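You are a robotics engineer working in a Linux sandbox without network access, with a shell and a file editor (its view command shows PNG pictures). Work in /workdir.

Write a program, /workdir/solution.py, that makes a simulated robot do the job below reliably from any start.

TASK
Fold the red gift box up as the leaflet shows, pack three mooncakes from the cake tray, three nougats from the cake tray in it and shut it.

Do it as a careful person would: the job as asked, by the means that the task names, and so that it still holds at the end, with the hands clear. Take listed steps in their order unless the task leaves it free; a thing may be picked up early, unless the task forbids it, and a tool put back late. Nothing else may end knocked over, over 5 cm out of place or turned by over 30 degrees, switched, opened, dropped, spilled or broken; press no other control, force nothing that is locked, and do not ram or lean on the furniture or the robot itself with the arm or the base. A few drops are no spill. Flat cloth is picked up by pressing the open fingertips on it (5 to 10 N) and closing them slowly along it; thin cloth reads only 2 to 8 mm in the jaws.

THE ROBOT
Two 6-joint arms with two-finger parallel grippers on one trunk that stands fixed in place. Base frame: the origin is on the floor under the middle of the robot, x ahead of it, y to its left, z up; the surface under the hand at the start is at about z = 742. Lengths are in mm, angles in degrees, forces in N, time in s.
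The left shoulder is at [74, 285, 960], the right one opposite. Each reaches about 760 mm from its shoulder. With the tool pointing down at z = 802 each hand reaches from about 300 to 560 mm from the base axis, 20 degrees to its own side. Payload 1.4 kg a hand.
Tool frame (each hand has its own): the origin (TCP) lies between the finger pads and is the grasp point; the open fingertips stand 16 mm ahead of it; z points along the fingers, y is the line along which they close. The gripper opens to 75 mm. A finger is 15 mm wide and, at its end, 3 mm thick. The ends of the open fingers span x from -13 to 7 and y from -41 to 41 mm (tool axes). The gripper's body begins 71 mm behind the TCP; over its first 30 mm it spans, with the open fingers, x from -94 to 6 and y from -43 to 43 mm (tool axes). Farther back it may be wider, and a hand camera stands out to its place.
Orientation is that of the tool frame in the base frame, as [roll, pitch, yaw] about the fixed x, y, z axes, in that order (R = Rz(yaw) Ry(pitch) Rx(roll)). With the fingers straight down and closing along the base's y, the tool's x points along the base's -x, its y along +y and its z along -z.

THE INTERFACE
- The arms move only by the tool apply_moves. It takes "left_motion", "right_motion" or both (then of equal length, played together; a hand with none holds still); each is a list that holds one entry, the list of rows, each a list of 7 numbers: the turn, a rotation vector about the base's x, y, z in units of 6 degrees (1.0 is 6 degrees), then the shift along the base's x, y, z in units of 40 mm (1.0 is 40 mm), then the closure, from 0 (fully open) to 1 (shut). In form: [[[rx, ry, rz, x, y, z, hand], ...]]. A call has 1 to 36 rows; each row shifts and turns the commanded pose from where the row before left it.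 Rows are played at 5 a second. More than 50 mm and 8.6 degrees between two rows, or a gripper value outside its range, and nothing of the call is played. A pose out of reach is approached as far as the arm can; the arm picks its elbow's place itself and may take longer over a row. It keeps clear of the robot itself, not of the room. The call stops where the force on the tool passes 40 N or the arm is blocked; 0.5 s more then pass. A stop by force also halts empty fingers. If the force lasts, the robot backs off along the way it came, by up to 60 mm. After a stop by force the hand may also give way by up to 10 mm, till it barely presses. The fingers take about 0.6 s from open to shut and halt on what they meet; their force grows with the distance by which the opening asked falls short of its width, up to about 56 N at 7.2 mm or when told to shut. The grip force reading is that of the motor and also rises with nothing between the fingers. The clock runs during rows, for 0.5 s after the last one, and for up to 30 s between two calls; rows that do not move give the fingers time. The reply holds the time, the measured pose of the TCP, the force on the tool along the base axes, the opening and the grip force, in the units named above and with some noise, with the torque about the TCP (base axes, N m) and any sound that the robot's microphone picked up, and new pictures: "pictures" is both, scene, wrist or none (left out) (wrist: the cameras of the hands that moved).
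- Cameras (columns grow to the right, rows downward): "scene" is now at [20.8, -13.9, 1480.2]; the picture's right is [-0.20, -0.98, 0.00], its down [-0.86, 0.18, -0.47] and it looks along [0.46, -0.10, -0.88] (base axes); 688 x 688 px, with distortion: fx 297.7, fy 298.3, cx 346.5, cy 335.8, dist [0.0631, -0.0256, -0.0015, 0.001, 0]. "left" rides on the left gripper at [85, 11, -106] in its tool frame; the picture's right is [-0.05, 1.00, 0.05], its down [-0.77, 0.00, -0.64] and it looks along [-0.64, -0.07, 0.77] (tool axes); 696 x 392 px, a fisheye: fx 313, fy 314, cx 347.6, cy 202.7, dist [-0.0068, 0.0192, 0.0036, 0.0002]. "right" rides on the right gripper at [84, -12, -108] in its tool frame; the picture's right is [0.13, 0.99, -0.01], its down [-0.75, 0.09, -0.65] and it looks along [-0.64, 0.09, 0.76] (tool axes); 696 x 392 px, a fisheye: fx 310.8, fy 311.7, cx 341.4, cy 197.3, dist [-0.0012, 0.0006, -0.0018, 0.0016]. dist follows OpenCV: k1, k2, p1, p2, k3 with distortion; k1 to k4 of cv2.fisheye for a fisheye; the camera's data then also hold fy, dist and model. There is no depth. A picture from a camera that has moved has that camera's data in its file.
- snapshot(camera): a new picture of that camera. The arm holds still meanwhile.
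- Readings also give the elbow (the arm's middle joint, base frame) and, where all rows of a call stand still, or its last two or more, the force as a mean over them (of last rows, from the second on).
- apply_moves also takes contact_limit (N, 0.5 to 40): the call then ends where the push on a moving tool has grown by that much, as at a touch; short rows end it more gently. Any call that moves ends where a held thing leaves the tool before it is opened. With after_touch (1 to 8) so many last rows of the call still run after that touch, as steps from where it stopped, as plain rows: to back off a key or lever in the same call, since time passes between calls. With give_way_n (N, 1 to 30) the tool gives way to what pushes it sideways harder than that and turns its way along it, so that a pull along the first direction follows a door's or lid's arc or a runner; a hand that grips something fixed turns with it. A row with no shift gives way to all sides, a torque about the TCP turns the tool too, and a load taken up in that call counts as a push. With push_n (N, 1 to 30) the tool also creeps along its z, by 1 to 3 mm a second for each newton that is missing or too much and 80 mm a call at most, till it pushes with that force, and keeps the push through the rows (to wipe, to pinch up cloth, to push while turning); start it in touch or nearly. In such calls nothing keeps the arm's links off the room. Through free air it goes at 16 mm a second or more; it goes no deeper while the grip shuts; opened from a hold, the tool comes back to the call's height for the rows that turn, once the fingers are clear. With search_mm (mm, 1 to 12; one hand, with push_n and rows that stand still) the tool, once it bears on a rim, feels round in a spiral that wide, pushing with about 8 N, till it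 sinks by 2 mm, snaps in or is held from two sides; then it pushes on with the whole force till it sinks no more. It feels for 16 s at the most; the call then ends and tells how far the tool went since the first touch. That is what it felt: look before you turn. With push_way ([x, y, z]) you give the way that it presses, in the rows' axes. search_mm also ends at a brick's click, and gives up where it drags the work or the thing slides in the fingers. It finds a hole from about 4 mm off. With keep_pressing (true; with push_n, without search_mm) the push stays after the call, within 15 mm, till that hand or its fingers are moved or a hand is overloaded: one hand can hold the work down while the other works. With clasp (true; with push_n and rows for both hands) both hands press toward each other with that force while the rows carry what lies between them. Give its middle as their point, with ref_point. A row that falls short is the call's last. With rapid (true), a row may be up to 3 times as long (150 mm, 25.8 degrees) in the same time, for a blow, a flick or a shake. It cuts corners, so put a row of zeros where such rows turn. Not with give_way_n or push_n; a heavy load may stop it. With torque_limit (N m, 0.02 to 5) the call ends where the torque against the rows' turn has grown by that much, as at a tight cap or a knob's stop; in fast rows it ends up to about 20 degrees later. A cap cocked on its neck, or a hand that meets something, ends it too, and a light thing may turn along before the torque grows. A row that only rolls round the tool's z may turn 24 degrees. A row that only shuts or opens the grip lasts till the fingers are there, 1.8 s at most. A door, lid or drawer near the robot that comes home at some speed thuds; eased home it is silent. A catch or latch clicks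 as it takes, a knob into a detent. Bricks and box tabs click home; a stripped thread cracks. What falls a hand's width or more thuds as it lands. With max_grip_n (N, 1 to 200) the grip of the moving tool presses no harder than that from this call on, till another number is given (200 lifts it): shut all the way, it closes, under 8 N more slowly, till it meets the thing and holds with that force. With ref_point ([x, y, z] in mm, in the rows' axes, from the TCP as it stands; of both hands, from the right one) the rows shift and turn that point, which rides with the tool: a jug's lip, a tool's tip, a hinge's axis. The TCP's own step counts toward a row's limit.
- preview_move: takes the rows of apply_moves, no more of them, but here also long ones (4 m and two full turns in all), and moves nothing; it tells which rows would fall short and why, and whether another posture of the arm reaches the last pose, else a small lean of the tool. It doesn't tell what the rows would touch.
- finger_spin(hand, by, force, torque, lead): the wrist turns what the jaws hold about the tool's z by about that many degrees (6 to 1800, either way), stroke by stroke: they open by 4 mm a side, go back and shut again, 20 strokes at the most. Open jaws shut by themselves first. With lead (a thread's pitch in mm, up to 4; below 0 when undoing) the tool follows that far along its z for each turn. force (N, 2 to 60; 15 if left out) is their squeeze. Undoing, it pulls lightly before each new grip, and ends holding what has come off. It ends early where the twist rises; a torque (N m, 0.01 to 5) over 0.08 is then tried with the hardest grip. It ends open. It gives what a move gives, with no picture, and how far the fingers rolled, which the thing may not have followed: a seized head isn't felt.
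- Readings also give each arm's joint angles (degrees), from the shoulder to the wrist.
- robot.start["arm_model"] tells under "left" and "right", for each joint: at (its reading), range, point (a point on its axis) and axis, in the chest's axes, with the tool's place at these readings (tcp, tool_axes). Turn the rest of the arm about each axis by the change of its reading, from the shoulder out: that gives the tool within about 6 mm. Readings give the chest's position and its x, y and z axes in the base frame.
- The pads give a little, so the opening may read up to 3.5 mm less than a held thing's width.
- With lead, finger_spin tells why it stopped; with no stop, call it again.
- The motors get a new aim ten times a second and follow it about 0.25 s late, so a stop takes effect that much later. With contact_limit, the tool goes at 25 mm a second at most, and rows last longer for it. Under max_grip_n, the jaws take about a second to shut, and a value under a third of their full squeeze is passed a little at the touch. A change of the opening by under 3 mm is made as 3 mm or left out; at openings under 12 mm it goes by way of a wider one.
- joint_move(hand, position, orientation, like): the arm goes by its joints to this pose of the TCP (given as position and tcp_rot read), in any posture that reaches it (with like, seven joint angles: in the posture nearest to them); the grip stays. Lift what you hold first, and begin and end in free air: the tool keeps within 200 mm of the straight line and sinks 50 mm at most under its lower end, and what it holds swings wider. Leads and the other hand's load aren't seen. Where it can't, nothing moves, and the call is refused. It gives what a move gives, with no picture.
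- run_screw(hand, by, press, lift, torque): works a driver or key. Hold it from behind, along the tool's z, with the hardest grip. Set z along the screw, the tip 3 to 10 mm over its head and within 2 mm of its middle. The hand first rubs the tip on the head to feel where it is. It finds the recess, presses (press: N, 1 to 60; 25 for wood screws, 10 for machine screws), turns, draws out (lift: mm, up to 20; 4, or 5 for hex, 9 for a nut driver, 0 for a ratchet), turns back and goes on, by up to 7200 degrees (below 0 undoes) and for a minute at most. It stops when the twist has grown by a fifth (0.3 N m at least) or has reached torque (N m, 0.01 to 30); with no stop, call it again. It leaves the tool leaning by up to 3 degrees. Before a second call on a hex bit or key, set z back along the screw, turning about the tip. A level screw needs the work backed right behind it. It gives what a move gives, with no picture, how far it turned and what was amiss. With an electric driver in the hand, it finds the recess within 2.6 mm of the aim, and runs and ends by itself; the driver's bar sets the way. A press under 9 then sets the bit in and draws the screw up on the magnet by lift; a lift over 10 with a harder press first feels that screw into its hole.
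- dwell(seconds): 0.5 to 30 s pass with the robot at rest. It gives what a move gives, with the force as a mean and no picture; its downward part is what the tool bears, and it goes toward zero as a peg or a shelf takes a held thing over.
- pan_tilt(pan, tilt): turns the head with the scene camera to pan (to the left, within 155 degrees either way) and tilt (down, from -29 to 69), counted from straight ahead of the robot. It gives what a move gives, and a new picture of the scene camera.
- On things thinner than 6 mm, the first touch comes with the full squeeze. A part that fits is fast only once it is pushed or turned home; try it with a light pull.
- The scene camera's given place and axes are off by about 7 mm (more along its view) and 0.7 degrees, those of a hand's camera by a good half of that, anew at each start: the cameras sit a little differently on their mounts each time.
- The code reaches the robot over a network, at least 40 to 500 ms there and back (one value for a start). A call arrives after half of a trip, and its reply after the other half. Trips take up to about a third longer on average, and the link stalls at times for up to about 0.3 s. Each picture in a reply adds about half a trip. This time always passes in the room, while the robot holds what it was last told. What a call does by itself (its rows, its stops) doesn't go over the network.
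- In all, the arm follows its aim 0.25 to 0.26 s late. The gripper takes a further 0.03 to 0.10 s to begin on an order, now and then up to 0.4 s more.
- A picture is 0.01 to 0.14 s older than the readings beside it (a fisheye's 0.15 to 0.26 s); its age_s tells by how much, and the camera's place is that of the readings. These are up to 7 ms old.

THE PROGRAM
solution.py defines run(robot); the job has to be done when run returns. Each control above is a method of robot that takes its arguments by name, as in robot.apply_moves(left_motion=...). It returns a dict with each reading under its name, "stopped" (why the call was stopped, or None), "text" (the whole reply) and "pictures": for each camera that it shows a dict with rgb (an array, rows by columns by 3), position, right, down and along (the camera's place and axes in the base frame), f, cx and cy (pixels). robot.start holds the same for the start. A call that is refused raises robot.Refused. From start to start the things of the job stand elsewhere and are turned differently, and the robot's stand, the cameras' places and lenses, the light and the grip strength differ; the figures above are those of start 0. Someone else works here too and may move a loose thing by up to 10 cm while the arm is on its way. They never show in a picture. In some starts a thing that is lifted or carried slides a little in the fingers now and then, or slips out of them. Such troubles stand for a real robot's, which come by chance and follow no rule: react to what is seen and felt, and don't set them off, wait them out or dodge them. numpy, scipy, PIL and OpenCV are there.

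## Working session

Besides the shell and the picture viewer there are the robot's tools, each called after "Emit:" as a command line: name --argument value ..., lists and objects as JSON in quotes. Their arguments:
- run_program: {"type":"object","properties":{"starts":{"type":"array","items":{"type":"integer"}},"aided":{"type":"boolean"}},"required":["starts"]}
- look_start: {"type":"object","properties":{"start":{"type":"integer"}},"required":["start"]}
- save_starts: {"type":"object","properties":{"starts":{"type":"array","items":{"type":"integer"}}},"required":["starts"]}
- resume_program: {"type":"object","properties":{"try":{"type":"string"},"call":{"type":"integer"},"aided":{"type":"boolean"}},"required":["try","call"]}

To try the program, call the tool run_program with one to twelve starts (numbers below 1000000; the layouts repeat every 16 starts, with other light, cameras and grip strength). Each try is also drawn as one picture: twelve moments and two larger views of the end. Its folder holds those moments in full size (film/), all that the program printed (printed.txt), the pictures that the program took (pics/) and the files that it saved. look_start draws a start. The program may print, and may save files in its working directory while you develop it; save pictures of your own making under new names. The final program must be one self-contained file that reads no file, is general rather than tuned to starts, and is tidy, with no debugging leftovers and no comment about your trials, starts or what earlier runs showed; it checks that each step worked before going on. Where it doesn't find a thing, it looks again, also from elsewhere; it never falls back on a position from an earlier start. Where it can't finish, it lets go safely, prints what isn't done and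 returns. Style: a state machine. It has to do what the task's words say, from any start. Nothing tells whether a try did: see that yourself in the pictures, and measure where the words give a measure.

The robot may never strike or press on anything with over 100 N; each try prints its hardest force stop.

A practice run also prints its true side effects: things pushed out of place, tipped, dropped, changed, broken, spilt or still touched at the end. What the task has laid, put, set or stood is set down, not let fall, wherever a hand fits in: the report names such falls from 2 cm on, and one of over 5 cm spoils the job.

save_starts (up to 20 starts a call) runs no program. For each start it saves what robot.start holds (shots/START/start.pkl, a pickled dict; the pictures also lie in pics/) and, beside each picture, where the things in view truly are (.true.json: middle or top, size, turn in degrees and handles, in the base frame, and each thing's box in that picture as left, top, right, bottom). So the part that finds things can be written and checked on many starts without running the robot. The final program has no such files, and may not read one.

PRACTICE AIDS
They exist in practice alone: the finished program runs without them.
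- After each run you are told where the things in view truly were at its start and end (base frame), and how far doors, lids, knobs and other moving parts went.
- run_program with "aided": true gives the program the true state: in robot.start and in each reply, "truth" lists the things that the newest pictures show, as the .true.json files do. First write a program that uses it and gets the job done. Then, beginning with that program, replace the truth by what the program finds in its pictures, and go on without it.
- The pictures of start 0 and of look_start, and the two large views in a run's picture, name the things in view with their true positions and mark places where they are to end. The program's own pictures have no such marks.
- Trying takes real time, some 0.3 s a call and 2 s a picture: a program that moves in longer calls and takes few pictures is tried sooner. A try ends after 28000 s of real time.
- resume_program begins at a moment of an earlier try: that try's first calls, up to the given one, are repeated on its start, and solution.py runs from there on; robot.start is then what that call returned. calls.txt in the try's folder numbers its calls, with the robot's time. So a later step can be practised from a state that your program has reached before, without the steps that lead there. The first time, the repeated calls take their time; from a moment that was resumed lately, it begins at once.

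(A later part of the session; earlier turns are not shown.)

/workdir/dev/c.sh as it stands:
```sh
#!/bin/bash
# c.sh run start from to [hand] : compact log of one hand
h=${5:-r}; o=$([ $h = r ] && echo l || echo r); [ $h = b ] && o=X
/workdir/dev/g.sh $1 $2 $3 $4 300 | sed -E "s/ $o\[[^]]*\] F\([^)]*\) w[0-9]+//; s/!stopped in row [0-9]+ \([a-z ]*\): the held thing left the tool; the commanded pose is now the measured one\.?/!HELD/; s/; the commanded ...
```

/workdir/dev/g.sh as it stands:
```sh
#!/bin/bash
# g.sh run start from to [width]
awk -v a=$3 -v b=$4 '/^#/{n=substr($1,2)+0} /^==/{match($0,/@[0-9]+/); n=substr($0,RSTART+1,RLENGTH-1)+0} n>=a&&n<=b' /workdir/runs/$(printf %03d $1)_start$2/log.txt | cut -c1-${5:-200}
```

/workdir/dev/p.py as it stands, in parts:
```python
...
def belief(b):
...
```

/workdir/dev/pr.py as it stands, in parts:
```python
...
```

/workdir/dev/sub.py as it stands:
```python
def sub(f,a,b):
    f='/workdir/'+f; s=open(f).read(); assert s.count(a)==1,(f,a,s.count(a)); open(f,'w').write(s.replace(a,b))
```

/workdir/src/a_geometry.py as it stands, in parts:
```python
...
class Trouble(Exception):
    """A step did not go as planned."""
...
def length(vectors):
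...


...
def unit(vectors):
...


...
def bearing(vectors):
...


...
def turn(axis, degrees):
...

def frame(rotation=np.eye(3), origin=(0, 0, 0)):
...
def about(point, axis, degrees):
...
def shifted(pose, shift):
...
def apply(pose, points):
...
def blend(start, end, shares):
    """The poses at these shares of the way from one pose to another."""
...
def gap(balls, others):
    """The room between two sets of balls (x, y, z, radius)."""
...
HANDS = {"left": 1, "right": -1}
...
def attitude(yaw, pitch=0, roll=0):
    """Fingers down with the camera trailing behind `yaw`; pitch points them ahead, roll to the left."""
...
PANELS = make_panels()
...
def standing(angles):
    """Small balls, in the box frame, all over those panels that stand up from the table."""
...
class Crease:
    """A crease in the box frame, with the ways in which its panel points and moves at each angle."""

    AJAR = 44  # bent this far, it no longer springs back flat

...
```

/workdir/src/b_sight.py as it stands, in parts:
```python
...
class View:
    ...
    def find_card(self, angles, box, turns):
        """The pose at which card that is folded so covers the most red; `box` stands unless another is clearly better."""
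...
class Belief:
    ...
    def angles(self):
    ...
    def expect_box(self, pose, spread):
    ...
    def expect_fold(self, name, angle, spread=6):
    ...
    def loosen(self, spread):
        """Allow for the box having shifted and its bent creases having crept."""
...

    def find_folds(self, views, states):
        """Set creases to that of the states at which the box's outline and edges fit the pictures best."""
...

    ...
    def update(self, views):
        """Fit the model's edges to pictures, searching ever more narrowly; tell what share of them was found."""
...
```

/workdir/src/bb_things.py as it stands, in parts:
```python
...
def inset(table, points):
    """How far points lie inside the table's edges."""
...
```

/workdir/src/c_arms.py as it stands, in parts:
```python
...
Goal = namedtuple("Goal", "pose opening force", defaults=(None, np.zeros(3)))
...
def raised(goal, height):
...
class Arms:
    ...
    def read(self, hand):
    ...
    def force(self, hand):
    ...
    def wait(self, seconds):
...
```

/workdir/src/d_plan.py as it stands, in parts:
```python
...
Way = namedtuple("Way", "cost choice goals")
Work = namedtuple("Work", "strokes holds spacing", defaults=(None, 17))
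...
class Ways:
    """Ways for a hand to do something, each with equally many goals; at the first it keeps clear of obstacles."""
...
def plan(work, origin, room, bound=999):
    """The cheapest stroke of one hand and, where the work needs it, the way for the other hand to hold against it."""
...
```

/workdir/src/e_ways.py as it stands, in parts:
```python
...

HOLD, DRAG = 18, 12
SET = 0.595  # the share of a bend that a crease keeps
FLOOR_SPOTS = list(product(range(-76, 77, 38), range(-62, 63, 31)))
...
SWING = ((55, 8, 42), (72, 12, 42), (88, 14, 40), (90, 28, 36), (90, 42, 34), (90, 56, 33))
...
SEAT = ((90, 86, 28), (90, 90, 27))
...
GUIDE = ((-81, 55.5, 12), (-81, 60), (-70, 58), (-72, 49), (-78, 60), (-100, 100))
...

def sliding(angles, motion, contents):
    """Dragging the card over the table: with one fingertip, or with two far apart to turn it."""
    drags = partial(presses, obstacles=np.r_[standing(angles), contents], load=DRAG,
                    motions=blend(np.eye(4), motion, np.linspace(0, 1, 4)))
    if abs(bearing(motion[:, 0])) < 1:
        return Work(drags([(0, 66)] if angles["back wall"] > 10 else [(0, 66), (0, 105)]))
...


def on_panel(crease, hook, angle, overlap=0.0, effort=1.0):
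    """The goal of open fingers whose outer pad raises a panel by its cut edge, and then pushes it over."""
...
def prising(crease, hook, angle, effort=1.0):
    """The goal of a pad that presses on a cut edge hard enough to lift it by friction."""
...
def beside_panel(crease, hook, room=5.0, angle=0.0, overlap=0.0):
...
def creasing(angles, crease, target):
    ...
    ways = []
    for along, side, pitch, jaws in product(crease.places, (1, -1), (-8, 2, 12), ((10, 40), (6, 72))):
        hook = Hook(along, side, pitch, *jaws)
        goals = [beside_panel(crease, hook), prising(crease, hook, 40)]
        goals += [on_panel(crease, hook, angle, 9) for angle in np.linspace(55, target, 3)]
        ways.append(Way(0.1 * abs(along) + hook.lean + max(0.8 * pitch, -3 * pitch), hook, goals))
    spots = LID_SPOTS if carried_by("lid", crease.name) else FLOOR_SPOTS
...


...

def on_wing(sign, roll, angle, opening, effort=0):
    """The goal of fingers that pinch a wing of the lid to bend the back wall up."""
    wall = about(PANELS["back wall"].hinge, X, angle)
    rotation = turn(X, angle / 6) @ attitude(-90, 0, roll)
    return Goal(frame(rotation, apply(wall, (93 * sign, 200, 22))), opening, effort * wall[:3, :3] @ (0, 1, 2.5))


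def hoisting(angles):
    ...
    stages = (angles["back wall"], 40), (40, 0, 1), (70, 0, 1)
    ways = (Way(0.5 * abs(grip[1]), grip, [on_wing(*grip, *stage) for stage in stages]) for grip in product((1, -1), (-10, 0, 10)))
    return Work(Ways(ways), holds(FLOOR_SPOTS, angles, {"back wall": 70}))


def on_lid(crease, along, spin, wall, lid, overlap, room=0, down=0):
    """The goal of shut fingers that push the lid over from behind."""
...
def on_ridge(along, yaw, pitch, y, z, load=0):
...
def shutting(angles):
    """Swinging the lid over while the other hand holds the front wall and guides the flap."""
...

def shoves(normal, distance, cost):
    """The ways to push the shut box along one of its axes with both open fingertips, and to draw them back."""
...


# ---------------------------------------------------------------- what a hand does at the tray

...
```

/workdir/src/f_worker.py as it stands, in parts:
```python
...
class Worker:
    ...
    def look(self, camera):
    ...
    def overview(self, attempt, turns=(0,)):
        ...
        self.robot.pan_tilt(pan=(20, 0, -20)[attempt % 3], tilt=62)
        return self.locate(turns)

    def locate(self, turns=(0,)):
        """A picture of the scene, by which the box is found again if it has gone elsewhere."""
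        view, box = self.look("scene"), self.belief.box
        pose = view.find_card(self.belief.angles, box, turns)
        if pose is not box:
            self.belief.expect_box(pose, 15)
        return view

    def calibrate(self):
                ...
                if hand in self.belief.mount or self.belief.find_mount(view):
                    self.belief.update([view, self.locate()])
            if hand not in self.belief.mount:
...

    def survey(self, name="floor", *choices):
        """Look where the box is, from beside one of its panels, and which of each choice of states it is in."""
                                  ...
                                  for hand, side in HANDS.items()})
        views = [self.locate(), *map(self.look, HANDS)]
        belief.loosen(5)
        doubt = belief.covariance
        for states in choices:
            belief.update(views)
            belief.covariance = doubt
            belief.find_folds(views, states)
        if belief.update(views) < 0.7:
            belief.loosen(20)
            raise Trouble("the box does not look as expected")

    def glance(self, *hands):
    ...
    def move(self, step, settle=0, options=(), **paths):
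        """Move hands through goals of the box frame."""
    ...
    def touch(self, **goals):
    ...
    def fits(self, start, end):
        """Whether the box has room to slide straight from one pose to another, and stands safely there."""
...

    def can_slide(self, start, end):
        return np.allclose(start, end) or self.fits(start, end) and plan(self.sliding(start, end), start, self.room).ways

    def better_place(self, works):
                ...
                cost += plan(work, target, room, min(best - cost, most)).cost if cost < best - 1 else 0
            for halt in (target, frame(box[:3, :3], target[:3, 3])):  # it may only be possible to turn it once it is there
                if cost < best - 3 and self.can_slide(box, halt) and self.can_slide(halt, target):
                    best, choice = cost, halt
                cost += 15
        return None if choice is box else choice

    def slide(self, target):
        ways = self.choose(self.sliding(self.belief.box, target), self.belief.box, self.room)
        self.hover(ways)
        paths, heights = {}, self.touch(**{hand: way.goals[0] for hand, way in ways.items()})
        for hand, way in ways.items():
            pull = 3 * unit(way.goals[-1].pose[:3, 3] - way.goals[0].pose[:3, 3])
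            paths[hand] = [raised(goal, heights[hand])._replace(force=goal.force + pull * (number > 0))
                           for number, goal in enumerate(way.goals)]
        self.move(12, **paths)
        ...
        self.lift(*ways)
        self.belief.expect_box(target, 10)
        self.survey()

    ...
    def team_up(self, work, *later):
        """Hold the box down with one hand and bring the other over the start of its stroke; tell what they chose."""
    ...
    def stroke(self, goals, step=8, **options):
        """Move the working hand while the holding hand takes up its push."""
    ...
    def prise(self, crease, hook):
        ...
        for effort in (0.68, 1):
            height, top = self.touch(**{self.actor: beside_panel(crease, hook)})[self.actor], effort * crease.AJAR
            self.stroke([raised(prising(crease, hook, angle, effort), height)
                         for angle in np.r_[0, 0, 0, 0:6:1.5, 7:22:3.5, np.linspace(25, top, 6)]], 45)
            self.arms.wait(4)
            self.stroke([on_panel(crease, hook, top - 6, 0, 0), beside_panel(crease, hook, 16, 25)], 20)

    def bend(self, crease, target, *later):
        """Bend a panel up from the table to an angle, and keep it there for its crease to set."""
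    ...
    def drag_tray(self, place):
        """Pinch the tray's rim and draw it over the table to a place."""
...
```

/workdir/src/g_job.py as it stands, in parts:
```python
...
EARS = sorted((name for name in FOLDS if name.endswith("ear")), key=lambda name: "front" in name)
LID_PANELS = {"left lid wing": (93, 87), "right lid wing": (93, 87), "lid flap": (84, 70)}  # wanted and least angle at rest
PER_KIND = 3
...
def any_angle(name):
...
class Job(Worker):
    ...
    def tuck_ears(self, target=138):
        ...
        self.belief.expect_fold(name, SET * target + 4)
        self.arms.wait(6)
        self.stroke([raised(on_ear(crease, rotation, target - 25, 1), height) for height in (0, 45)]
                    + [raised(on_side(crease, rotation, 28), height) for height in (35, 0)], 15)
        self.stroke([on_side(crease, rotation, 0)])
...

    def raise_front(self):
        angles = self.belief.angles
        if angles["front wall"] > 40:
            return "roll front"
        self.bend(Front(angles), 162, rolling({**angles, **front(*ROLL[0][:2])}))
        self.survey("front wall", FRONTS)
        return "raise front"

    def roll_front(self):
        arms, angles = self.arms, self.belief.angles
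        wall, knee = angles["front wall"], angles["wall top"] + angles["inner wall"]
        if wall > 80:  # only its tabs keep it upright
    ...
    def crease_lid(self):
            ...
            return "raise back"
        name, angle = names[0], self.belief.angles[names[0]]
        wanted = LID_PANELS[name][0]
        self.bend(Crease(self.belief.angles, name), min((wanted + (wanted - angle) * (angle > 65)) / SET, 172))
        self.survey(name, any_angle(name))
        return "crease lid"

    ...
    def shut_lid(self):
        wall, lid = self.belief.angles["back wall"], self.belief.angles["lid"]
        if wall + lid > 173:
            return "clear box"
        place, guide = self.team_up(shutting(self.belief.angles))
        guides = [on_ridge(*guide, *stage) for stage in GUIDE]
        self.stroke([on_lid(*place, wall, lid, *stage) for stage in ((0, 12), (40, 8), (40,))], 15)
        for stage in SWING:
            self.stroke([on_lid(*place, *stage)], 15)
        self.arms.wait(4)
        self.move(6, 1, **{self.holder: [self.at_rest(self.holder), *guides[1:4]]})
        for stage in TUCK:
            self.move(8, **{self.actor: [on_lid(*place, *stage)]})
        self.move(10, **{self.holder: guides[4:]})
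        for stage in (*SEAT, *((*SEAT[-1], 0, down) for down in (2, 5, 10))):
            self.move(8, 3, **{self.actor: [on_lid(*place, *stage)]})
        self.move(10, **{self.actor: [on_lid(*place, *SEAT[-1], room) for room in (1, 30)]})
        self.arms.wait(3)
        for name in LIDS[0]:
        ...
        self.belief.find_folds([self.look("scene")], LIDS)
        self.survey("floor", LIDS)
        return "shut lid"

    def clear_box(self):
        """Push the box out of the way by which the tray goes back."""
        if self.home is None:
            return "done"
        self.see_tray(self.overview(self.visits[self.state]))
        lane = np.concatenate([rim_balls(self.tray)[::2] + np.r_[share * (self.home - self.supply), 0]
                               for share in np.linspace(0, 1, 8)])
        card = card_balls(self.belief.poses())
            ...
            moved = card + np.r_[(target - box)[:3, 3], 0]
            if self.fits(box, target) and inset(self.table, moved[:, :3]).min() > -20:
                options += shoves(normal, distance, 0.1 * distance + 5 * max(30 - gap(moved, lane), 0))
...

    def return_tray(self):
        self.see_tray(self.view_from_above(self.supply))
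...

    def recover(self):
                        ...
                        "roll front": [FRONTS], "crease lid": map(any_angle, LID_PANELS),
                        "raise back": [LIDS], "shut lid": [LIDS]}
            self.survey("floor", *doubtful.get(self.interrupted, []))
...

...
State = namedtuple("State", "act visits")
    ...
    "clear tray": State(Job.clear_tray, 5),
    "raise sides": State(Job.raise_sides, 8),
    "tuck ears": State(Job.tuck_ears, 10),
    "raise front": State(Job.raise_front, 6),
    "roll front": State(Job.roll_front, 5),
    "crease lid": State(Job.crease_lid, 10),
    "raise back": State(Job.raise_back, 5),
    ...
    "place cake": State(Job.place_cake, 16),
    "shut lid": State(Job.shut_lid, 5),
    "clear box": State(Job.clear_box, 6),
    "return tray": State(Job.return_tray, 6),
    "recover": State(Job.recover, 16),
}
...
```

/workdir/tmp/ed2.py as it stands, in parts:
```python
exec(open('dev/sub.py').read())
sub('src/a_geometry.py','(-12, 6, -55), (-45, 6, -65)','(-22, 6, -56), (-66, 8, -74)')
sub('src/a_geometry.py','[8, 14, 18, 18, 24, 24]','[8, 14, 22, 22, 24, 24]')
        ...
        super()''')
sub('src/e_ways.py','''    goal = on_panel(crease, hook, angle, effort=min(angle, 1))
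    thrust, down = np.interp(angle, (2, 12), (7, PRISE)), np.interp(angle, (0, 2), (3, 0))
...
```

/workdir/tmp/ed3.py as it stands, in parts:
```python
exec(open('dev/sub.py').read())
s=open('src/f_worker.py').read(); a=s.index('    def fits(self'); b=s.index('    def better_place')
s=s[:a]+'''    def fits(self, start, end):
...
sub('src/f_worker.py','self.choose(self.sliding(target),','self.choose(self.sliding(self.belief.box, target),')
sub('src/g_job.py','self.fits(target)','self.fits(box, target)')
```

```bash
cd /workdir && sed -n 1,166p src/b_sight.py; cat dev/rp.py | head -40
```

```text
# ---------------------------------------------------------------- seeing

TABLE_HEIGHT = 742.0
Marks = namedtuple("Marks", "panel points outward face backed cut")


def table_grid(height, step):
    x, y = np.meshgrid(np.arange(100, 950, step), np.arange(-700, 900, step), indexing="ij")
    return np.stack([x, y, np.full(x.shape, height)], -1)


def disc(radius):
    return cv2.getStructuringElement(cv2.MORPH_ELLIPSE, (2 * radius + 1,) * 2)


def sample(image, pixels):
    """The values of an image at these pixels; zero outside it."""
    count = pixels.size // 2
    rows = np.resize(np.clip(pixels, -9, 9999).astype(np.float32), (count // 256 + 1, 256, 2))
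    values = cv2.remap(np.float32(image), rows, None, cv2.INTER_LINEAR)
    return values.reshape(-1, *image.shape[2:])[:count].reshape(pixels.shape[:-1] + image.shape[2:])


class View:
    """One picture, with the postures in which the arms were read."""

    def __init__(self, camera, picture, postures):
        self.camera, self.picture, self.postures = camera, picture, postures
        axes = Rotation.from_matrix(np.column_stack([picture[key] for key in ("right", "down", "along")]))
        self.pose = self.given = frame(axes.as_matrix(), picture["position"])
        rgb = cv2.GaussianBlur(np.asarray(picture["rgb"], np.float32), (0, 0), 0.7)
        table = sample(rgb, self.project(table_grid(TABLE_HEIGHT, 10)[20:60, 25:130]))
        white = np.median(np.r_[table[table.min(2) > np.maximum(0.68 * table.max(2), 90)], [(128, 128, 128)] * 20], 0)
        self.rgb = rgb * np.float32(white.mean() / white)
        red, green, blue = np.moveaxis(self.rgb, -1, 0)
        self.redness = (red - green) / (red + green + 30)
        self.colours = {  # mooncakes are wrapped in yellow and nougats in green
            "mooncake": (np.minimum(red, green) - blue - np.maximum(0.7 * red - green, 0)) / (np.maximum(red, green) + 20),
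            "nougat": (1.5 * green - red - 0.5 * blue) / (green + 20) * (green > 1.12 * red),
        }
        dark = ((self.rgb.max(2) < 100) & (red - green < 22)).astype(np.uint8)
        hidden = cv2.dilate(cv2.erode(dark, disc(2 if camera == "scene" else 4)), disc(4 if camera == "scene" else 8))
        if camera == "scene":
            for posture in postures.values():
                for point in np.concatenate([np.linspace(*posture.points[i:i + 2], 12) for i in (1, 2)]):
                    radius = 55 * picture["f"] / ((point - self.pose[:3, 3]) @ self.pose[:3, 2])
                    centre = np.clip(self.project(point + 25 * Z), -999, 1999)
                    cv2.circle(hidden, centre.astype(int).tolist(), int(abs(radius)), 1, -1)
            deck = [(x, y, DECK_TOP) for x in (0, DECK_FRONT + 25) for y in (-450, 0, 450)]
            cv2.fillConvexPoly(hidden, cv2.convexHull(self.project(np.array(deck)).astype(np.int32)), 1)
        self.clear = 1 - hidden.astype(np.float32)
        cakes = cv2.erode(np.uint8(np.maximum(*self.colours.values()) > 0.3), disc(1))
        self.bare = self.clear * (1 - cv2.dilate(cakes, disc(3 if camera == "scene" else 12)))
        self.card = np.clip((self.redness - 0.16) * 15, -1, 1) * self.bare

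    def project(self, points):
        x, y, z = np.moveaxis((points - self.pose[:3, 3]) @ self.pose[:3, :3], -1, 0)
        lens = self.picture
        k = lens["dist"]
        if lens["model"] == "fisheye":
            radius = np.hypot(x, y) + 1e-9
            angle = np.minimum(np.arctan2(radius, z), 1.6)
            scale = angle * np.polyval([*k[::-1], 1], angle ** 2) / radius
            u, v = x * scale, y * scale
        else:
            x, y = x / z, y / z
            square = np.minimum(x * x + y * y, 3)
            scale = np.polyval([k[4], k[1], k[0], 1], square)
            u = x * scale + 2 * k[2] * x * y + k[3] * (square + 2 * x * x)
            v = y * scale + 2 * k[3] * x * y + k[2] * (square + 2 * y * y)
        return np.stack([lens["cx"] + lens["f"] * u, lens["cy"] + lens["fy"] * v], -1)

    def hide(self, points):
        """Disregard the thing on which these points lie."""
        for image in (self.clear, *self.colours.values()):
            cv2.fillConvexPoly(image, cv2.convexHull(self.project(points).round().astype(np.int32)), 0)

    def scale(self, points):
        return self.picture["f"] / length(points - self.pose[:3, 3])

    def fingertip(self, tip, root):
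        """The pixel of the dark fingertip that is expected at `tip`."""
        tip, root = self.project(np.array([tip, root]))
        grid = tip + np.stack(np.meshgrid(*[np.arange(-80, 80, 0.4)] * 2), -1)
        dark = (sample(self.rgb, grid).max(2) < 95).astype(np.uint8)
        labels = cv2.connectedComponents(cv2.morphologyEx(dark, cv2.MORPH_OPEN, disc(3)))[1]
        pixels = grid[labels == np.bincount(labels[(length(grid - root) < 15) & (labels > 0)], minlength=1).argmax()]
        ahead = pixels @ unit(tip - root)
        return pixels[ahead > ahead.max() - 1.5].mean(0) + 0.7 * unit(tip - root)

    def find_card(self, angles, box, turns):
        """The pose at which card that is folded so covers the most red; `box` stands unless another is clearly better."""
        points = card_balls(panel_poses(np.eye(4), angles))[:, :3]
        points = points + 0.03 * (points.mean(0) - points)
        grid = table_grid(box[2, 3], 5)
        middle = grid.reshape(-1, 3)[cv2.GaussianBlur(sample(self.card, self.project(grid)), (0, 0), 20).argmax()]

        def pose(trials):
            return frame(turn(Z, trials[..., 3]), trials[..., :3]) @ frame(origin=points.mean(0) * (-1, -1, 0))

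        def score(poses):
            return sample(self.card, self.project(apply(poses, points))).mean(-1)

        matches = [(box, score(box) + 0.12)]
        for yaw in bearing(box[:, 0]) + turns:
            best, match = climb(lambda trials: score(pose(trials)), np.r_[middle, yaw], (80, 80, 0, 50), 160, 7)
            matches.append((pose(best), match))
        return max(matches, key=lambda match: match[1])[0]

    def cover(self, poses, names):
        """The pixels that these panels cover."""
        mask = np.zeros(self.redness.shape, np.uint8)
        for name in names:
            outline = self.project(apply(poses[name], MARK_PLACE[MARK_PANEL == list(PANELS).index(name)]))
            cv2.fillPoly(mask, [outline.round().astype(np.int32)], 1)
        return mask

    def marks(self, poses, chosen=slice(None)):
        """Those marks that no panel hides; they are backed if card shows beyond them, and cut if a raised cut edge shows."""
        stack = np.array(list(poses.values()))
        panel, eye = MARK_PANEL[chosen], self.pose[:3, 3]
        rotation = stack[panel, :3, :3]
        points = np.einsum("nij,nj->ni", rotation, MARK_PLACE[chosen]) + stack[panel, :3, 3]
        outward = np.einsum("nij,nj->ni", rotation, MARK_NORMAL[chosen])
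        covered, backed = np.zeros((2, len(points)), bool)
        for index, (pose, (starts, _, normals)) in enumerate(zip(stack, BORDERS)):
            origin = (eye - pose[:3, 3]) @ pose[:3, :3]
            rays = np.array([points - eye, points + 4 * outward - eye]) @ pose[:3, :3]
            share = -origin[2] / (rays[..., 2] + 1e-9)
            outside = ((origin + share[..., None] * rays) @ normals.T - (starts * normals).sum(1)).max(2)
            met = (share > 0) & (panel != index)
            covered |= met[0] & (outside[0] < 3) & (share[0] < 1)
            backed |= met[1] & (outside[1] < 1)
        cut = MARK_CUT[chosen] & (points[:, 2] > stack[0, 2, 3] + 8)
        cut &= dot(outward, unit(eye - points)) * CARD * self.scale(points) > 0.7
        return Marks(*(column[~covered] for column in (panel, points, outward, rotation[:, :, 2], backed, cut)))

    def edges(self, poses):
        """Those marks at which red should end in this picture: panel, point, pixel and direction."""
        panel, points, outward, face, backed, cut = self.marks(poses)
        facing = dot(face, unit(self.pose[:3, 3] - points))
        points = points + scaled(np.sign(facing) * CARD / 2, face)
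        pixels, along, beyond = self.project(np.array([points, points + np.cross(face, outward), points + outward]))
        across = unit(along - pixels)[:, ::-1] * (1, -1)
        across = scaled(np.sign(dot(across, beyond - pixels)), across)
        keep = (~backed | cut) & (abs(facing) > 0.12) & (sample(self.bare, pixels) > 0.99)
        return panel[keep], points[keep], pixels[keep], across[keep]

    def stripes(self, poses, chosen):
        """The votes of those marks at which a cut edge should show its corrugation."""
        _, points, outward, face, _, cut = self.marks(poses, chosen)
        aside = unit(np.cross(np.cross(face, outward), self.pose[:3, 3] - points))
        along, across = np.meshgrid(np.linspace(-7, 7, 8), (-2.5, 0, 2.5), indexing="ij")
        pixels = self.project((points + scaled(along[..., None], np.cross(face, outward)) + scaled(across[..., None], aside))[:, :, cut])
        changes = np.diff(sample(self.redness, pixels), axis=0)
        ripple = (abs(changes).sum(0) - abs(changes.sum(0))).max(0)
        return np.minimum(ripple / 0.04 - 1, 1) @ sample(self.bare, pixels).min((0, 1))

    def steps(self, pixels, across, offsets):
        """How sharply red ends at each offset from each pixel."""
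        line = pixels[:, None] + offsets[..., None] * across[:, None]
        before, after = line - 1.2 * across[:, None], line + 1.2 * across[:, None]
        inside = sample(self.redness, before)
        return (inside - sample(self.redness, after)) * (inside > 0.12) * (sample(self.bare, after) > 0.99)


# rp.py run : ridge presses (force, wt, iw, width)
import sys,glob,pickle,numpy as np
from scipy.spatial.transform import Rotation
for d in sorted(glob.glob(f'/workdir/runs/{int(sys.argv[1]):03d}_*'),key=lambda d:int(d.split('start')[1])):
    L=pickle.load(open(d+'/out2.pkl','rb')); o=[]; n0=None
    for e in L:
        T=e['T']
        if 'wall top' not in T or 'inner wall' not in T: continue
        wt,iw=T['wall top']['now'],T['inner wall']['now']
        if wt+iw>160:
            r=e['r']; h=max(('left','right'),key=lambda h:r[h+'_gripper_width'])
            if n0 and e['n']>n0+2: break
            n0=e['n']; o.append((e['n'],e['name'][0],r[h+'_contact_force'][2],wt,iw,r[h+'_gripper_width'],r[h+'_grasp_force'],'click' in r['text'],'held' in (r['stopped'] or ''),T['front wall']['now'],r[h+'_joint angles'][3]))
    if o:
        k=int(sys.argv[2]) if sys.argv[2:] else 2
        print(d.split('start')[1],'@%d el%.0f'%(o[0][0],o[-1][-1]),' '.join('%s%.0f:%.0f/%.0f w%.1f g%.0f f%.0f%s%s |'%(('D' if x[1]=='d' else ''),*x[2:7],x[9],'C'*x[7],'H'*x[8]) for x in o[6:-3:k]+o[-3:]))
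```

```bash
cd /workdir && dev/c.sh 96 5 606 650 b | cut -c1-170 | head -70
```

```text
#606 r[-0 -83 54] F(-2 -1 1) w0
#607 r[-0 -82 53] F(-1 -0 1) w0
#608 r[-0 -83 52] F(5 0 2) w0
#609 r[-0 -83 52] F(2 -1 4) w0
#610 r[-0 -82 52] F(5 -0 7) w0
#611 r[-0 -84 50] F(3 -0 16) w0
#612 l[-26 264 57] F(3 3 -2) w0 r[-0 -84 50] F(0 -2 16) w0
#613 l[-26 173 151] F(1 1 -3) w0 r[-0 -83 49] F(-2 -2 16) w0 lid=5
#614 l[-26 116 171] F(-4 2 -1) w0 r[-0 -83 49] F(2 -1 15) w0 lid=7
#615 l[-26 64 176] F(-4 2 -1) w0 r[-0 -83 49] F(2 -0 15) w0 lid=11
#616 l[-25 30 167] F(-1 3 -2) w0 r[-0 -83 49] F(2 -1 17) w0 lid=26 lfe=91
#617 l[-25 5 151] F(-4 5 0) w0 r[-0 -83 49] F(1 -0 15) w0 lid=40
#618 l[-27 -33 156] F(-2 12 28) w0 r[-1 -95 48] F(0 -9 19) w0 rgb=(399,16,767,4,13) lf=85 lfe=90 llw=81
#619 rgb=(399,15,769,4,15) lf=88 llw=79
#620 r[-1 -91 50] F(7 -11 17) w0 rgb=(398,15,769,4,15) wt=86 iw=93 lf=95 lfe=91
#621 l[-27 -61 159] F(-2 10 31) w0 rgb=(399,11,780,4,23) fw=91 lf=120 llw=78
#622 l[-27 -78 159] F(-4 6 33) w0 rgb=(399,7,789,4,29) wt=87 lf=145 fw=90 rlw=92
#623 l[-28 -96 175] F(-1 2 6) w0 !stopped in row 2 (left hand): the force on the tool passed its limit at 45 N (the readings are from after the stop) rgb=(391,5,792,8,32)
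  !! shut lid: stopped in row 2 (left hand): the force on the tool passed its limit at 45 N (the readings are from after the stop)
== shut lid @623 t=1493 cpu=148
#624 l[-29 -99 183] F(0 1 11) w21 r[-2 -110 45] F(0 -2 2) w22 rgb=(389,7,792,10,31) lf=134
#625 l[-30 -90 186] F(2 0 3) w22 r[-1 -108 57] F(-0 -2 -2) w22 rgb=(388,9,787,10,28) lf=128
#626 l[-21 -80 185] F(-4 2 0) w22 r[13 -104 72] F(-5 -3 -1) w22 B(386,-46,38) lf=108 iw=94 lid=38
#627 l[-89 180 144] F(-0 1 3) w75 r[-96 -147 158] F(2 1 0) w75 B(400,-35,30) lf=74 lid=61
#628 B(401,-36,30)
   sv 0.26 (381,10,-51)e(-20,46,-1,-81) bw=87(26) lid=59(61) rbe=130(91)
  !! recover: the box does not look as expected
== recover @630 t=1502 cpu=150
#631 l[-179 58 144] F(-1 2 4) w75 r[78 -136 159] F(-2 -1 -1) w75
#632 l[-172 61 156] F(-0 0 -0) w75 r[74 -133 172] F(-0 -0 -2) w75 B(402,-36,29) lid=55
#633 l[-156 73 169] F(-3 0 1) w75 r[78 -120 187] F(-2 -1 -2) w75 lid=52
#634 bw=14
#636 l[-181 29 164] F(-2 1 0) w75 r[67 -170 168] F(-2 -2 0) w75 lf=82 lid=40 bw=13
   sv 0.46 (396,-26,-57)e(-6,10,-1,-86) fw=76(90) bw=71(13) lid=79(40) lfe=83(90) rs=83(89) rfe=89(81) rbe=130(91)
  !! recover: the box does not look as expected
== recover @639 t=1521 cpu=152
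#640 l[-222 16 164] F(-2 1 -1) w75 r[45 -153 169] F(-3 -1 -1) w75
#641 l[-221 17 179] F(-2 -0 -2) w75 r[44 -153 183] F(-2 -0 -1) w75 lid=39
#642 l[-214 27 194] F(-5 2 -2) w75 r[49 -143 198] F(-3 -2 -1) w75
#645 l[-185 9 158] F(-0 2 3) w74 r[84 -162 158] F(-2 -1 0) w75 B(402,-38,30) lf=108 lid=53 bw=9
   sv 0.59 (390,-28,-61)e(-12,10,-1,-91) fw=84(90) wt=95(86) iw=95 bw=62(9) lid=85(53) lf=80(108) ls=51(89) lfe=75(90) lbe=93(83) rs=75(89) rfe=79(81) rbe=130(91)
  !! recover: the box does not look as expected
== recover @648 t=1541 cpu=154
#649 l[-185 4 158] F(1 1 0) w75 r[93 -149 158] F(-2 -1 -1) w75 lid=54 bw=8
#650 l[-184 4 173] F(-2 2 0) w75 r[93 -149 173] F(0 0 -2) w75 lf=92 lid=50 bw=12
```

```bash
cd /workdir && cp -r src tmp/src_ctx12 && cat > tmp/ed1.py <<'E'
exec(open('/workdir/dev/sub.py').read())
import re
# ---- ways
sub('src/e_ways.py','HOLD, DRAG = 18, 12\n','HOLD, DRAG = 16, 12\nSLIP = 1.15  # fingertips that drag the card go this much farther than it does\n')
sub('src/e_ways.py','''def sliding(angles, motion, contents):
    """Dragging the card over the table: with one fingertip, or with two far apart to turn it."""
    drags = partial(presses, obstacles=np.r_[standing(angles), contents], load=DRAG,
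                    motions=blend(np.eye(4), motion, np.linspace(0, 1, 4)))
''','''def is_shut(angles):
    return angles["back wall"] + angles["lid"] > 173


def shoving(shift):
    """Pushing the shut box along one of its axes with one fingertip, while the other one keeps the lid down."""
    ahead, ways = unit(shift), []
    for (lean, opening), yaw, pitch in product(((26, 60), (40, 46)), (90, -90), (-20, 0, 20)):
        tilt = turn(np.cross(ahead, Z), lean)
        span = opening * tilt @ ahead
        start = frame(tilt @ attitude(bearing(ahead) + yaw, pitch), span / 2 - (abs(ahead) @ (96, 81, 0)) * ahead + (53 - span[2]) * Z)
        goals = [Goal(shifted(start, step), opening, -5 * Z) for step in (-20 * ahead, 0 * shift, shift / 2, shift)]
        ways.append(Way(0.2 * lean + 0.3 * abs(pitch), (lean, yaw, pitch), goals))
    return Work(Ways(ways))


def sliding(angles, motion, contents):
    """Dragging the card over the table: with one fingertip, or with two far apart to turn it."""
    if is_shut(angles):
        return shoving(motion[:3, 3])
    drags = partial(presses, obstacles=np.r_[standing(angles), contents], load=DRAG,
                    motions=blend(np.eye(4), motion, SLIP * np.array([0, 0, 0.33, 0.67, 1])))
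''')
s=open('/workdir/src/e_ways.py').read()
a=s.index('def shoves('); b=s.index('# ---------------------------------------------------------------- what a hand does at the tray')
open('/workdir/src/e_ways.py','w').write(s[:a]+s[b:])
sub('src/e_ways.py','(1, -1), (-8, 2, 12), ((10','(1, -1), (-6, 2, 9), ((10')
sub('src/e_ways.py','goals = [beside_panel(crease, hook), prising(crease, hook, 40)]','goals = [beside_panel(crease, hook), prising(crease, hook, 40), beside_panel(crease, hook, 14, 25)]')
sub('src/e_ways.py','max(0.8 * pitch, -3 * pitch)','2 * abs(pitch - 2)')
sub('src/e_ways.py','''def on_wing(sign, roll, angle, opening, effort=0):
    """The goal of fingers that pinch a wing of the lid to bend the back wall up."""
    wall = about(PANELS["back wall"].hinge, X, angle)
    rotation = turn(X, angle / 6) @ attitude(-90, 0, roll)
    return Goal(frame(rotation, apply(wall, (93 * sign, 200, 22))), opening, effort * wall[:3, :3] @ (0, 1, 2.5))
''','''def on_wing(sign, roll, angle, opening, effort=0):
    """The goal of fingers that pinch a wing of the lid to bend the back wall up; they lean it inward, which keeps its crease."""
    wall = about(PANELS["back wall"].hinge, X, angle)
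    rotation = turn(X, angle / 6) @ attitude(-90, 0, sign * roll)
    return Goal(frame(rotation, apply(wall, (sign * (95 - 0.38 * roll), 200, 22))), opening, effort * wall[:3, :3] @ (0, 1, 2.5))
''')
sub('src/e_ways.py','''Way(0.5 * abs(grip[1]), grip, [on_wing(*grip, *stage) for stage in stages]) for grip in product((1, -1), (-10, 0, 10)))''',
 '''Way(abs(grip[1] - 14), grip, [on_wing(*grip, *stage) for stage in stages]) for grip in product((1, -1), (9, 14, 20)))''')
sub('src/a_geometry.py','AJAR = 44 ','AJAR = 48 ')
# ---- worker
sub('src/f_worker.py','''            height, top = self.touch(**{self.actor: beside_panel(crease, hook)})[self.actor], effort * crease.AJAR
''','''            height = self.touch(**{self.actor: beside_panel(crease, hook)})[self.actor]
''')
sub('src/f_worker.py','np.linspace(25, top, 6)','np.linspace(25, crease.AJAR, 6)')
sub('src/f_worker.py','on_panel(crease, hook, top - 6, 0, 0), beside_panel(crease, hook, 16, 25)]','on_panel(crease, hook, crease.AJAR - 6, 0, 0), beside_panel(crease, hook, 14, 25)]')
E
python tmp/ed1.py; python dev/pr.py 96 | cut -c1-260
```

```text
0 #62 l33,1,2 ls:10,132,133,78 | #92 r66,-1,12 rs:18,22,6,45,22,134,79 | #203 r0,-1,2 fw:11,0,24,7,94,53 | #297 l-7,-1,2 llw:12,0,36,16,150,89 | #326 l-7,1,2 llw:83 | #343 l-7,-1,12 ?: | #360 l-7,1,2 llw:86,82 | #377 l-7,-1,2 llw:84 | #395 l5,1,12 llw:85,83 | 
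2 #64 r33,-1,2 ls:15,0,37,17,138,81 | #110 l-33,1,12 rs:0,1 | #140 l-66,1,12 rs:0,1 | #185 l-66,1,2 rs:14,2,40,41,20,133,78 | #316 r0,-1,2 fw:11,0,1 | #363 r0,-1,2 fw:12,0,20,5,93,53 | #498 r-7,1,12 llw:13,0,39,19,156,157,93 | #533 l-5,-1,2 rlw:23,24,9,94,96,5
3 #66 r33,-1,2 ls:14,0 | #91 r66,1,2 ls:13,0,42,20,134,79 | #127 l-66,1,12 rs:12,0 | #146 l-66,1,12 rs:12,0,8,136,80 | #422 r0,-1,2 fw:10,0,91,51 | #540 r-7,1,12 llw:11,0,15,0 | #576 r17,1,12 llw:11,0,14,0 | #610 r5,1,12 llw:12,0,33,15,152,90 | #647 l-5,-1,2 r
5 #65 r-33,-1,2 ls:23,8,60,78,43,135,80 | #109 l-33,1,12 rs:24,9,56,76,42,136,137,81 | #239 r0,-1,2 fw:11,0,16,2,92,52 | #329 r-7,1,12 llw:13,0,1,2 | #355 r-7,1,12 llw:16,17,4,37,17,155,156,93 | #382 l-5,-1,-8 rlw:22,8,49,81,44,161,163,97 | #410 l0,1,2 lf:12,0
6 #76 l0,-1,2 ls:13,0 | #96 r33,1,12 ls:3,136,81,80 | #122 r66,-1,12 rs:0 | #152 l-33,-1,-8 rs:6,136,137,81 | #257 r0,-1,2 fw:12,0,1,0 | #287 r0,-1,2 ?: | #317 r0,-1,12 fw:11,0,21,6,94,53 | #401 r-7,1,12 ?: | #430 r-7,1,12 rlw:1 | #474 l-7,-1,12 llw:1 | #501 l
7 #52 r0,1,12 ls:14,0,36,16,136,80 | #99 l-66,1,12 rs:11,0,40,19,130,77 | #227 r0,-1,2 fw:11,0,84,47 | #317 r-7,1,2 llw:13,0 | #344 r-7,1,12 llw:9,0 | #365 r5,1,12 llw:13,0,33,15,158,94 | #400 l-28,-1,-8 rlw:21,8,50,78,43,23,156,93 | #429 l0,1,2 lf:12,0,36,38,
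```

```bash
cd /workdir && cat > tmp/ed2.py <<'E'
exec(open('/workdir/dev/sub.py').read())
W='src/f_worker.py'; J='src/g_job.py'
sub(W,'''        return self.locate(turns)

    def locate(self, turns=(0,)):
        """A picture of the scene, by which the box is found again if it has gone elsewhere."""
        view, box = self.look("scene"), self.belief.box
        pose = view.find_card(self.belief.angles, box, turns)
        if pose is not box:
            self.belief.expect_box(pose, 15)
        return view
''','''        view = self.look("scene")
        self.belief.locate(view, turns)
        return view
''')
sub(W,'self.belief.update([view, self.locate()])','self.belief.explain([self.look("scene"), view], 0)')
sub(W,'''        views = [self.locate(), *map(self.look, HANDS)]
        belief.loosen(5)
        doubt = belief.covariance
        for states in choices:
            belief.update(views)
            belief.covariance = doubt
            belief.find_folds(views, states)
        if belief.update(views) < 0.7:
            belief.loosen(20)
            raise Trouble("the box does not look as expected")
''','''        if not belief.explain([self.look("scene"), *map(self.look, HANDS)], 5, choices):
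            belief.loosen(20)
            raise Trouble("the box does not look as expected")
''')
sub('src/b_sight.py','''    def find_folds(self, views, states):''','''    def locate(self, view, turns=(0,)):
        """Find the box again in a picture of the scene, if it has gone elsewhere."""
        box = self.box
        pose = self.place(view).find_card(self.angles, box, turns)
        if pose is not box:
            self.expect_box(pose, 15)

    def explain(self, views, spread, choices=()):
        """Fit the box and each choice of its states to pictures, from ever other guesses; tell whether they agree."""
        mean, covariance = self.mean, self.covariance
        for guess in ({}, *(state for states in choices[:1] for state in states[::len(states) // 6])):
            self.mean, self.covariance = mean.copy(), covariance.copy()
            for name, angle in guess.items():
                self.expect_fold(name, angle)
            self.locate(views[0])
            self.loosen(spread)
            doubt = self.covariance
            for states in choices:
                self.update(views)
                self.covariance = doubt
                self.find_folds(views, states)
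            if self.update(views) > 0.7:
                return True
        self.mean, self.covariance = mean, covariance
        return False

    def find_folds(self, views, states):''')
sub(W,'''    def can_slide(self, start, end):
        return np.allclose(start, end) or self.fits(start, end) and plan(self.sliding(start, end), start, self.room).ways
''','''    def can_slide(self, start, end, bound=999):
        return np.allclose(start, end) or self.fits(start, end) and plan(self.sliding(start, end), start, self.room, bound).ways
''')
sub(W,'''            for halt in (target, frame(box[:3, :3], target[:3, 3])):  # it may only be possible to turn it once it is there
                if cost < best - 3 and self.can_slide(box, halt) and self.can_slide(halt, target):
                    best, choice = cost, halt
                cost += 15
''','''            halt = frame(box[:3, :3], target[:3, 3])  # it may only be possible to turn it once it is there
            if cost < best - 3 and self.can_slide(box, target):
                best, choice = cost, target
            elif cost < best - 18 and length((halt - box)[:3, 3]) > 25 and self.can_slide(box, halt) and self.can_slide(halt, target, 45):
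                best, choice = cost + 15, halt
''')
sub(W,'''    def slide(self, target):
''','''    def slide(self, target, *choices):
''')
sub(W,'''        paths, heights = {}, self.touch(**{hand: way.goals[0] for hand, way in ways.items()})
''','''        self.move(20, **{hand: [raised(way.goals[0], 18)._replace(force=0 * Z)] for hand, way in ways.items()})
        paths, heights = {}, self.touch(**{hand: way.goals[1] for hand, way in ways.items()})
''')
sub(W,'for number, goal in enumerate(way.goals)]','for number, goal in enumerate(way.goals[1:])]')
sub(W,'''        self.belief.expect_box(target, 10)
        self.survey()''','''        self.belief.expect_box(target, 10)
        self.survey("floor", *choices)''')
# ---- job
sub(J,'''LID_PANELS = {"left lid wing": (93, 87), "right lid wing": (93, 87), "lid flap": (84, 70)}  # wanted and least angle at rest''',
 '''LID_PANELS = {"left lid wing": (157, 82), "right lid wing": (157, 82), "lid flap": (141, 70)}  # the bend, and the least to stay''')
sub(J,'''        name, angle = names[0], self.belief.angles[names[0]]
        wanted = LID_PANELS[name][0]
        self.bend(Crease(self.belief.angles, name), min((wanted + (wanted - angle) * (angle > 65)) / SET, 172))
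        self.survey(name, any_angle(name))
''','''        self.bend(Crease(self.belief.angles, names[0]), LID_PANELS[names[0]][0])
        self.survey(names[0], any_angle(names[0]))
''')
sub(J,'''        wall, lid = self.belief.angles["back wall"], self.belief.angles["lid"]
        if wall + lid > 173:
            return "clear box"
        place, guide = self.team_up(shutting(self.belief.angles))
        guides = [on_ridge(*guide, *stage) for stage in GUIDE]
        self.stroke([on_lid(*place, wall, lid, *stage) for stage in ((0, 12), (40, 8), (40,))], 15)
        for stage in SWING:
            self.stroke([on_lid(*place, *stage)], 15)
''','''        angles = self.belief.angles
        if is_shut(angles):
            return "clear box"
        place, guide = self.team_up(shutting(angles))
        guides = [on_ridge(*guide, *stage) for stage in GUIDE]
        self.stroke([on_lid(*place, angles["back wall"], angles["lid"], *stage) for stage in ((0, 12), (40, 8), (40,))], 15)
        for stage in SWING:
            self.stroke([on_lid(*place, *stage)], 15)
            self.check_lid_runs()
''')
sub(J,'''            self.move(8, **{self.actor: [on_lid(*place, *stage)]})
''','''            self.move(8, **{self.actor: [on_lid(*place, *stage)]})
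            self.check_lid_runs()
''')
sub(J,'''        self.move(10, **{self.actor: [on_lid(*place, *SEAT[-1], room) for room in (1, 30)]})
''','''        self.arms.wait(6)
        self.move(10, **{self.actor: [on_lid(*place, *SEAT[-1], room) for room in (1, 30)]})
''')
sub(J,'''        self.survey("floor", LIDS)
        return "shut lid"
''','''        self.survey("floor", LIDS)
        return "shut lid"

    def check_lid_runs(self):
        if self.arms.force(self.actor)[2] > 18:
            raise Trouble("the lid has caught on something")
''')
s=open('/workdir/'+J).read()
a=s.index('            if self.fits(box, target) and inset(self.table, moved'); b=s.index('    def return_tray')
s=s[:a]+'''            if inset(self.table, moved[:, :3]).min() > -20:
                options.append((0.1 * distance + 5 * max(30 - gap(moved, lane), 0), target))
        for _, target in sorted(options, key=lambda option: option[0]):
            if self.can_slide(box, target):
                self.slide(target, LIDS)
                return "shut lid"
        raise Trouble("the box cannot be pushed clear of the tray's place")

'''+s[b:]
open('/workdir/'+J,'w').write(s)
sub(J,'''        if self.home is None:
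            return "done"
''','''        if self.home is None:
            return "check lid"
''')
sub(J,'''            return "done"
        self.drag_tray(self.home)
        return "return tray"
''','''            return "check lid"
        self.drag_tray(self.home)
        return "return tray"

    def check_lid(self):
        self.survey("floor", LIDS)
        return "done" if is_shut(self.belief.angles) else "shut lid"
''')
sub(J,'''"raise back": [LIDS], "shut lid": [LIDS]}''','''"raise back": [LIDS], "shut lid": [LIDS], "clear box": [LIDS]}''')
sub(J,'''    "recover": State(Job.recover, 16),''','''    "check lid": State(Job.check_lid, 4),
    "recover": State(Job.recover, 20),''')
sub(J,'Job.raise_sides, 8','Job.raise_sides, 12'); sub(J,'Job.raise_front, 6','Job.raise_front, 9'); sub(J,'Job.crease_lid, 10','Job.crease_lid, 16'); sub(J,'Job.shut_lid, 5','Job.shut_lid, 9')
E
python tmp/ed2.py; for s in 2 3 6 7; do n=$(grep "^== shut lid" runs/096_start$s/log.txt | head -1 | sed -E 's/.*@([0-9]+).*/\1/'); dev/c.sh 96 $s $((n-28)) $((n-5)) l | grep -o "F([^)]*)" | tr '\n' ' '; echo; done; grep -h "cal " runs/09[456]*/log.txt | cut -c1-70; cat dev/fake.py | head -70
```

```text
F(-4 -1 1) F(3 1 1) F(-2 0 -1) F(-2 3 -1) F(-5 4 -1) F(-3 3 -0) F(-6 3 0) F(-5 5 3) F(5 0 6) F(-7 5 4) F(-7 5 1) F(-2 2 1) F(-4 4 1) F(-4 2 2) F(4 -3 2) F(3 -1 9) F(1 -1 -0) 
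F(3 1 -1) F(4 0 -2) F(-5 2 -2) F(-3 3 -0) F(-4 4 -2) F(-4 3 0) F(-7 6 -1) F(2 -1 2) F(-4 7 5) F(-7 6 1) F(1 2 4) F(1 0 2) F(1 1 2) F(-4 3 2) F(2 -0 5) F(-4 2 8) F(5 -4 -2) 
F(3 2 -2) F(2 1 -1) F(-0 2 -2) F(-4 2 -0) F(-3 3 0) F(-3 2 1) F(-3 4 0) F(-4 4 1) F(-2 4 6) F(1 2 4) F(-4 4 3) F(-3 2 1) F(-1 1 2) F(2 -2 1) F(0 -0 5) F(-1 0 8) F(-1 -1 -3) 
F(-1 0 -3) F(2 1 -1) F(-6 1 -1) F(-5 2 -1) F(-4 4 0) F(-6 5 0) F(-1 2 2) F(-5 5 2) F(-4 5 5) F(-5 6 4) F(-2 4 2) F(-1 1 2) F(-2 2 1) F(0 -1 1) F(-0 0 3) F(3 -4 6) F(5 -4 -1) 
   cal 1.00 (409,232,19)e(-4,-1,-3,-0)
   cal 0.97 (426,230,-9)e(11,-3,2,1)
   cal 0.99 (449,213,-32)e(2,-2,1,0)
   cal 0.96 (391,236,180)e(7,-4,2,-0)
   cal 0.93 (485,287,26)e(9,-4,5,-1)
   cal 0.98 (273,387,6)e(-11,1,1,1)
   cal 0.97 (425,230,-9)e(10,-3,2,1)
   cal 0.98 (449,213,-32)e(2,-2,1,0)
   cal 0.93 (425,114,-21)e(0,-12,-1,-1)
   cal 0.90 (450,236,15)e(-5,-3,0,0)
   cal 0.96 (466,246,31)e(9,4,5,1)
   cal 0.98 (394,256,17)e(15,-4,0,-1)
   cal 0.90 (361,225,0)e(-6,5,-1,1)
   cal 0.98 (512,101,16)e(14,-16,1,-1)
# kinematic dry run of solution.py on stored overview pictures, assuming every step works: fake.py [starts]
import sys,os,pickle,time,glob; KS=sys.argv[1:] or ['17']; os.makedirs('/workdir/tmp/f'+KS[0],exist_ok=True); os.chdir('/workdir/tmp/f'+KS[0])
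exec(compile(open('/workdir/solution.py').read(),'/workdir/solution.py','exec'))
class Fake:
    Refused=OSError
    def __init__(s,k):
        s.start=pickle.load(open('/workdir/shots/%d/start.pkl'%(int(k)%16),'rb')); s.r=dict(s.start,text=''); s.warned=set()
        L=pickle.load(open((glob.glob(f'/workdir/runs/077_start{k}')+glob.glob(f'/workdir/runs/09*_start{k}'))[0]+'/out2.pkl','rb'))
        p=[e for e in L if 'scene' in e['r']['pictures']][0]['r']['pictures']['scene']; s.pic=dict(s.start['pictures'],scene=dict(p,rgb=cv2.imdecode(p['rgb'],1)))
        if STATE:
            st=pickle.loads(zlib.decompress(base64.b64decode(STATE)))
            for h in HANDS:
                T=st[2][h]@np.linalg.inv(TIP); s.r[h+'_position']=T[:3,3]; s.r[h+'_tcp_rot']=Rotation.from_matrix(T[:3,:3]).as_euler('xyz',degrees=True)
            s.start=dict(s.r)
    def warn(s,what,*a):
        if (SPY.n,what) not in s.warned: s.warned.add((SPY.n,what)); say('  ',what,[f.name for f in traceback.extract_stack() if f.name not in('g','call','move','apply_moves','warn')][-2:],*a)
    def apply_moves(s,**k):
        hs=[h for h in HANDS if h+'_motion' in k]; j=SPY.job; names=[f.name for f in traceback.extract_stack()]
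        card=j.room_for_hand.obstacles if 'travel' in names else NOTHING
        for i in range(len(k[hs[0]+'_motion'][0])):
            B={}
            for h in HANDS:
                row=np.array(k[h+'_motion'][0][i]) if h in hs else np.r_[np.zeros(6),1-s.r[h+'_gripper_width']/75]; assert length(row[:3])*6<8.6 and length(row[3:6])*40<50
                s.r[h+'_position']=s.r[h+'_position']+row[3:6]*40; s.r[h+'_gripper_width']=max(75*(1-row[6]),47*(j.state in('take cake','place cake')))
                R=Rotation.from_rotvec(row[:3]*6,degrees=True)*Rotation.from_euler('xyz',s.r[h+'_tcp_rot'],degrees=True); s.r[h+'_tcp_rot']=R.as_euler('xyz',degrees=True)
                P=Posture(h,frame(R.as_matrix(),s.r[h+'_position'])@TIP); B[h]=P.balls(s.r[h+'_gripper_width'])
                if P.margin<1: s.warn('UNREACH',h,I(P.pose[:3,3]),I(P.angles))
                if deck_gap(B[h])<3 and abs(P.pose[1,3])<450: s.warn('DECK',h,I(P.pose[:3,3]),I(deck_gap(B[h])))
                if gap(B[h],card)<-2 and i>2 and h in hs: s.warn('HIT',h,I(P.pose[:3,3]),I(gap(B[h],card)))
            if gap(*B.values())<8: s.warn('ARMS',I(gap(*B.values())))
        return dict(s.r,pictures=None,text='heard: click' if j.state=='roll front' and 'press_tabs' in names and j.arms.pose(j.actor)[2,2]>-.88 else '')
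    def dwell(s,**k): return dict(s.r,pictures=None)
    pan_tilt=dwell
    def snapshot(s,camera): return dict(text='',pictures={camera:s.pic[camera]})
_u=Belief.update; Belief.update=lambda s,v:_u(s,v) if not s.mount else 1
Arms.force=lambda s,h:np.array([0,0,19.])
_aim=Arms.aim; Arms.aim=lambda s,h,g:_aim(s,h,g._replace(force=np.zeros(3)))
Belief.find_folds=lambda *a:0
Belief.find_mount=lambda s,v:s.mount.setdefault(v.camera,np.zeros(3)) is not None
_f=View.find_card; View.find_card=lambda s,a,b,t:b if SPY.job.belief.mount else _f(s,a,b,t)
_t=Worker.see_tray; Worker.see_tray=lambda j,v:j.table or _t(j,v)
_c=Worker.see_cakes; Worker.see_cakes=lambda j,v:j.table or _c(j,v)
_k=fit_cake; fit_cake=lambda v,g,*a:g._replace(match=1) if SPY.job.table else _k(v,g,*a)
_i=instrument
def topview(j,name):
    im=np.full((900,1500,3),255,np.uint8); P=lambda p:(int(800-p[1]),int(900-p[0]))
    for B,c in ((j.clutter,(200,200,200)),(card_balls(j.belief.poses()),(0,0,255)),(rim_balls(j.tray),(0,0,0)),(cake_balls(j.cakes),(0,160,0))):
        for b in B: cv2.circle(im,P(b),int(b[3]),c,-1)
    for n,o in zip(*j.table): cv2.line(im,P(n*o+1500*np.cross(Z,n)),P(n*o-1500*np.cross(Z,n)),(255,0,0),2)
    for h in HANDS: cv2.circle(im,P(FOOT[h]),10,(0,0,0),-1); cv2.circle(im,P(FOOT[h]),490,(0,200,200),1)
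    cv2.imwrite('/workdir/tmp/%s.png'%name,cv2.resize(im,None,fx=.5,fy=.5,interpolation=cv2.INTER_AREA))
if os.environ.get('TOP'):
    def main(j): until(j,os.environ['TOP']); topview(j,'top'+k)
for k in KS:
    LOG=open('log.txt','w'); t=time.time(); run(Fake(k)); instrument=lambda:0
    _print(k,'cpu %.0f'%(time.time()-t),' '.join(l.strip() if not l.startswith('==') else '|'+ab(l[3:l.index('@')]) for l in open('log.txt') if not l.startswith(('#','   cal','   sv','   gl','   cake','   ways','   tray'))).replace(' |','|').replace('|tc|pc','.')[:int(os.environ.get('W',900))])
```

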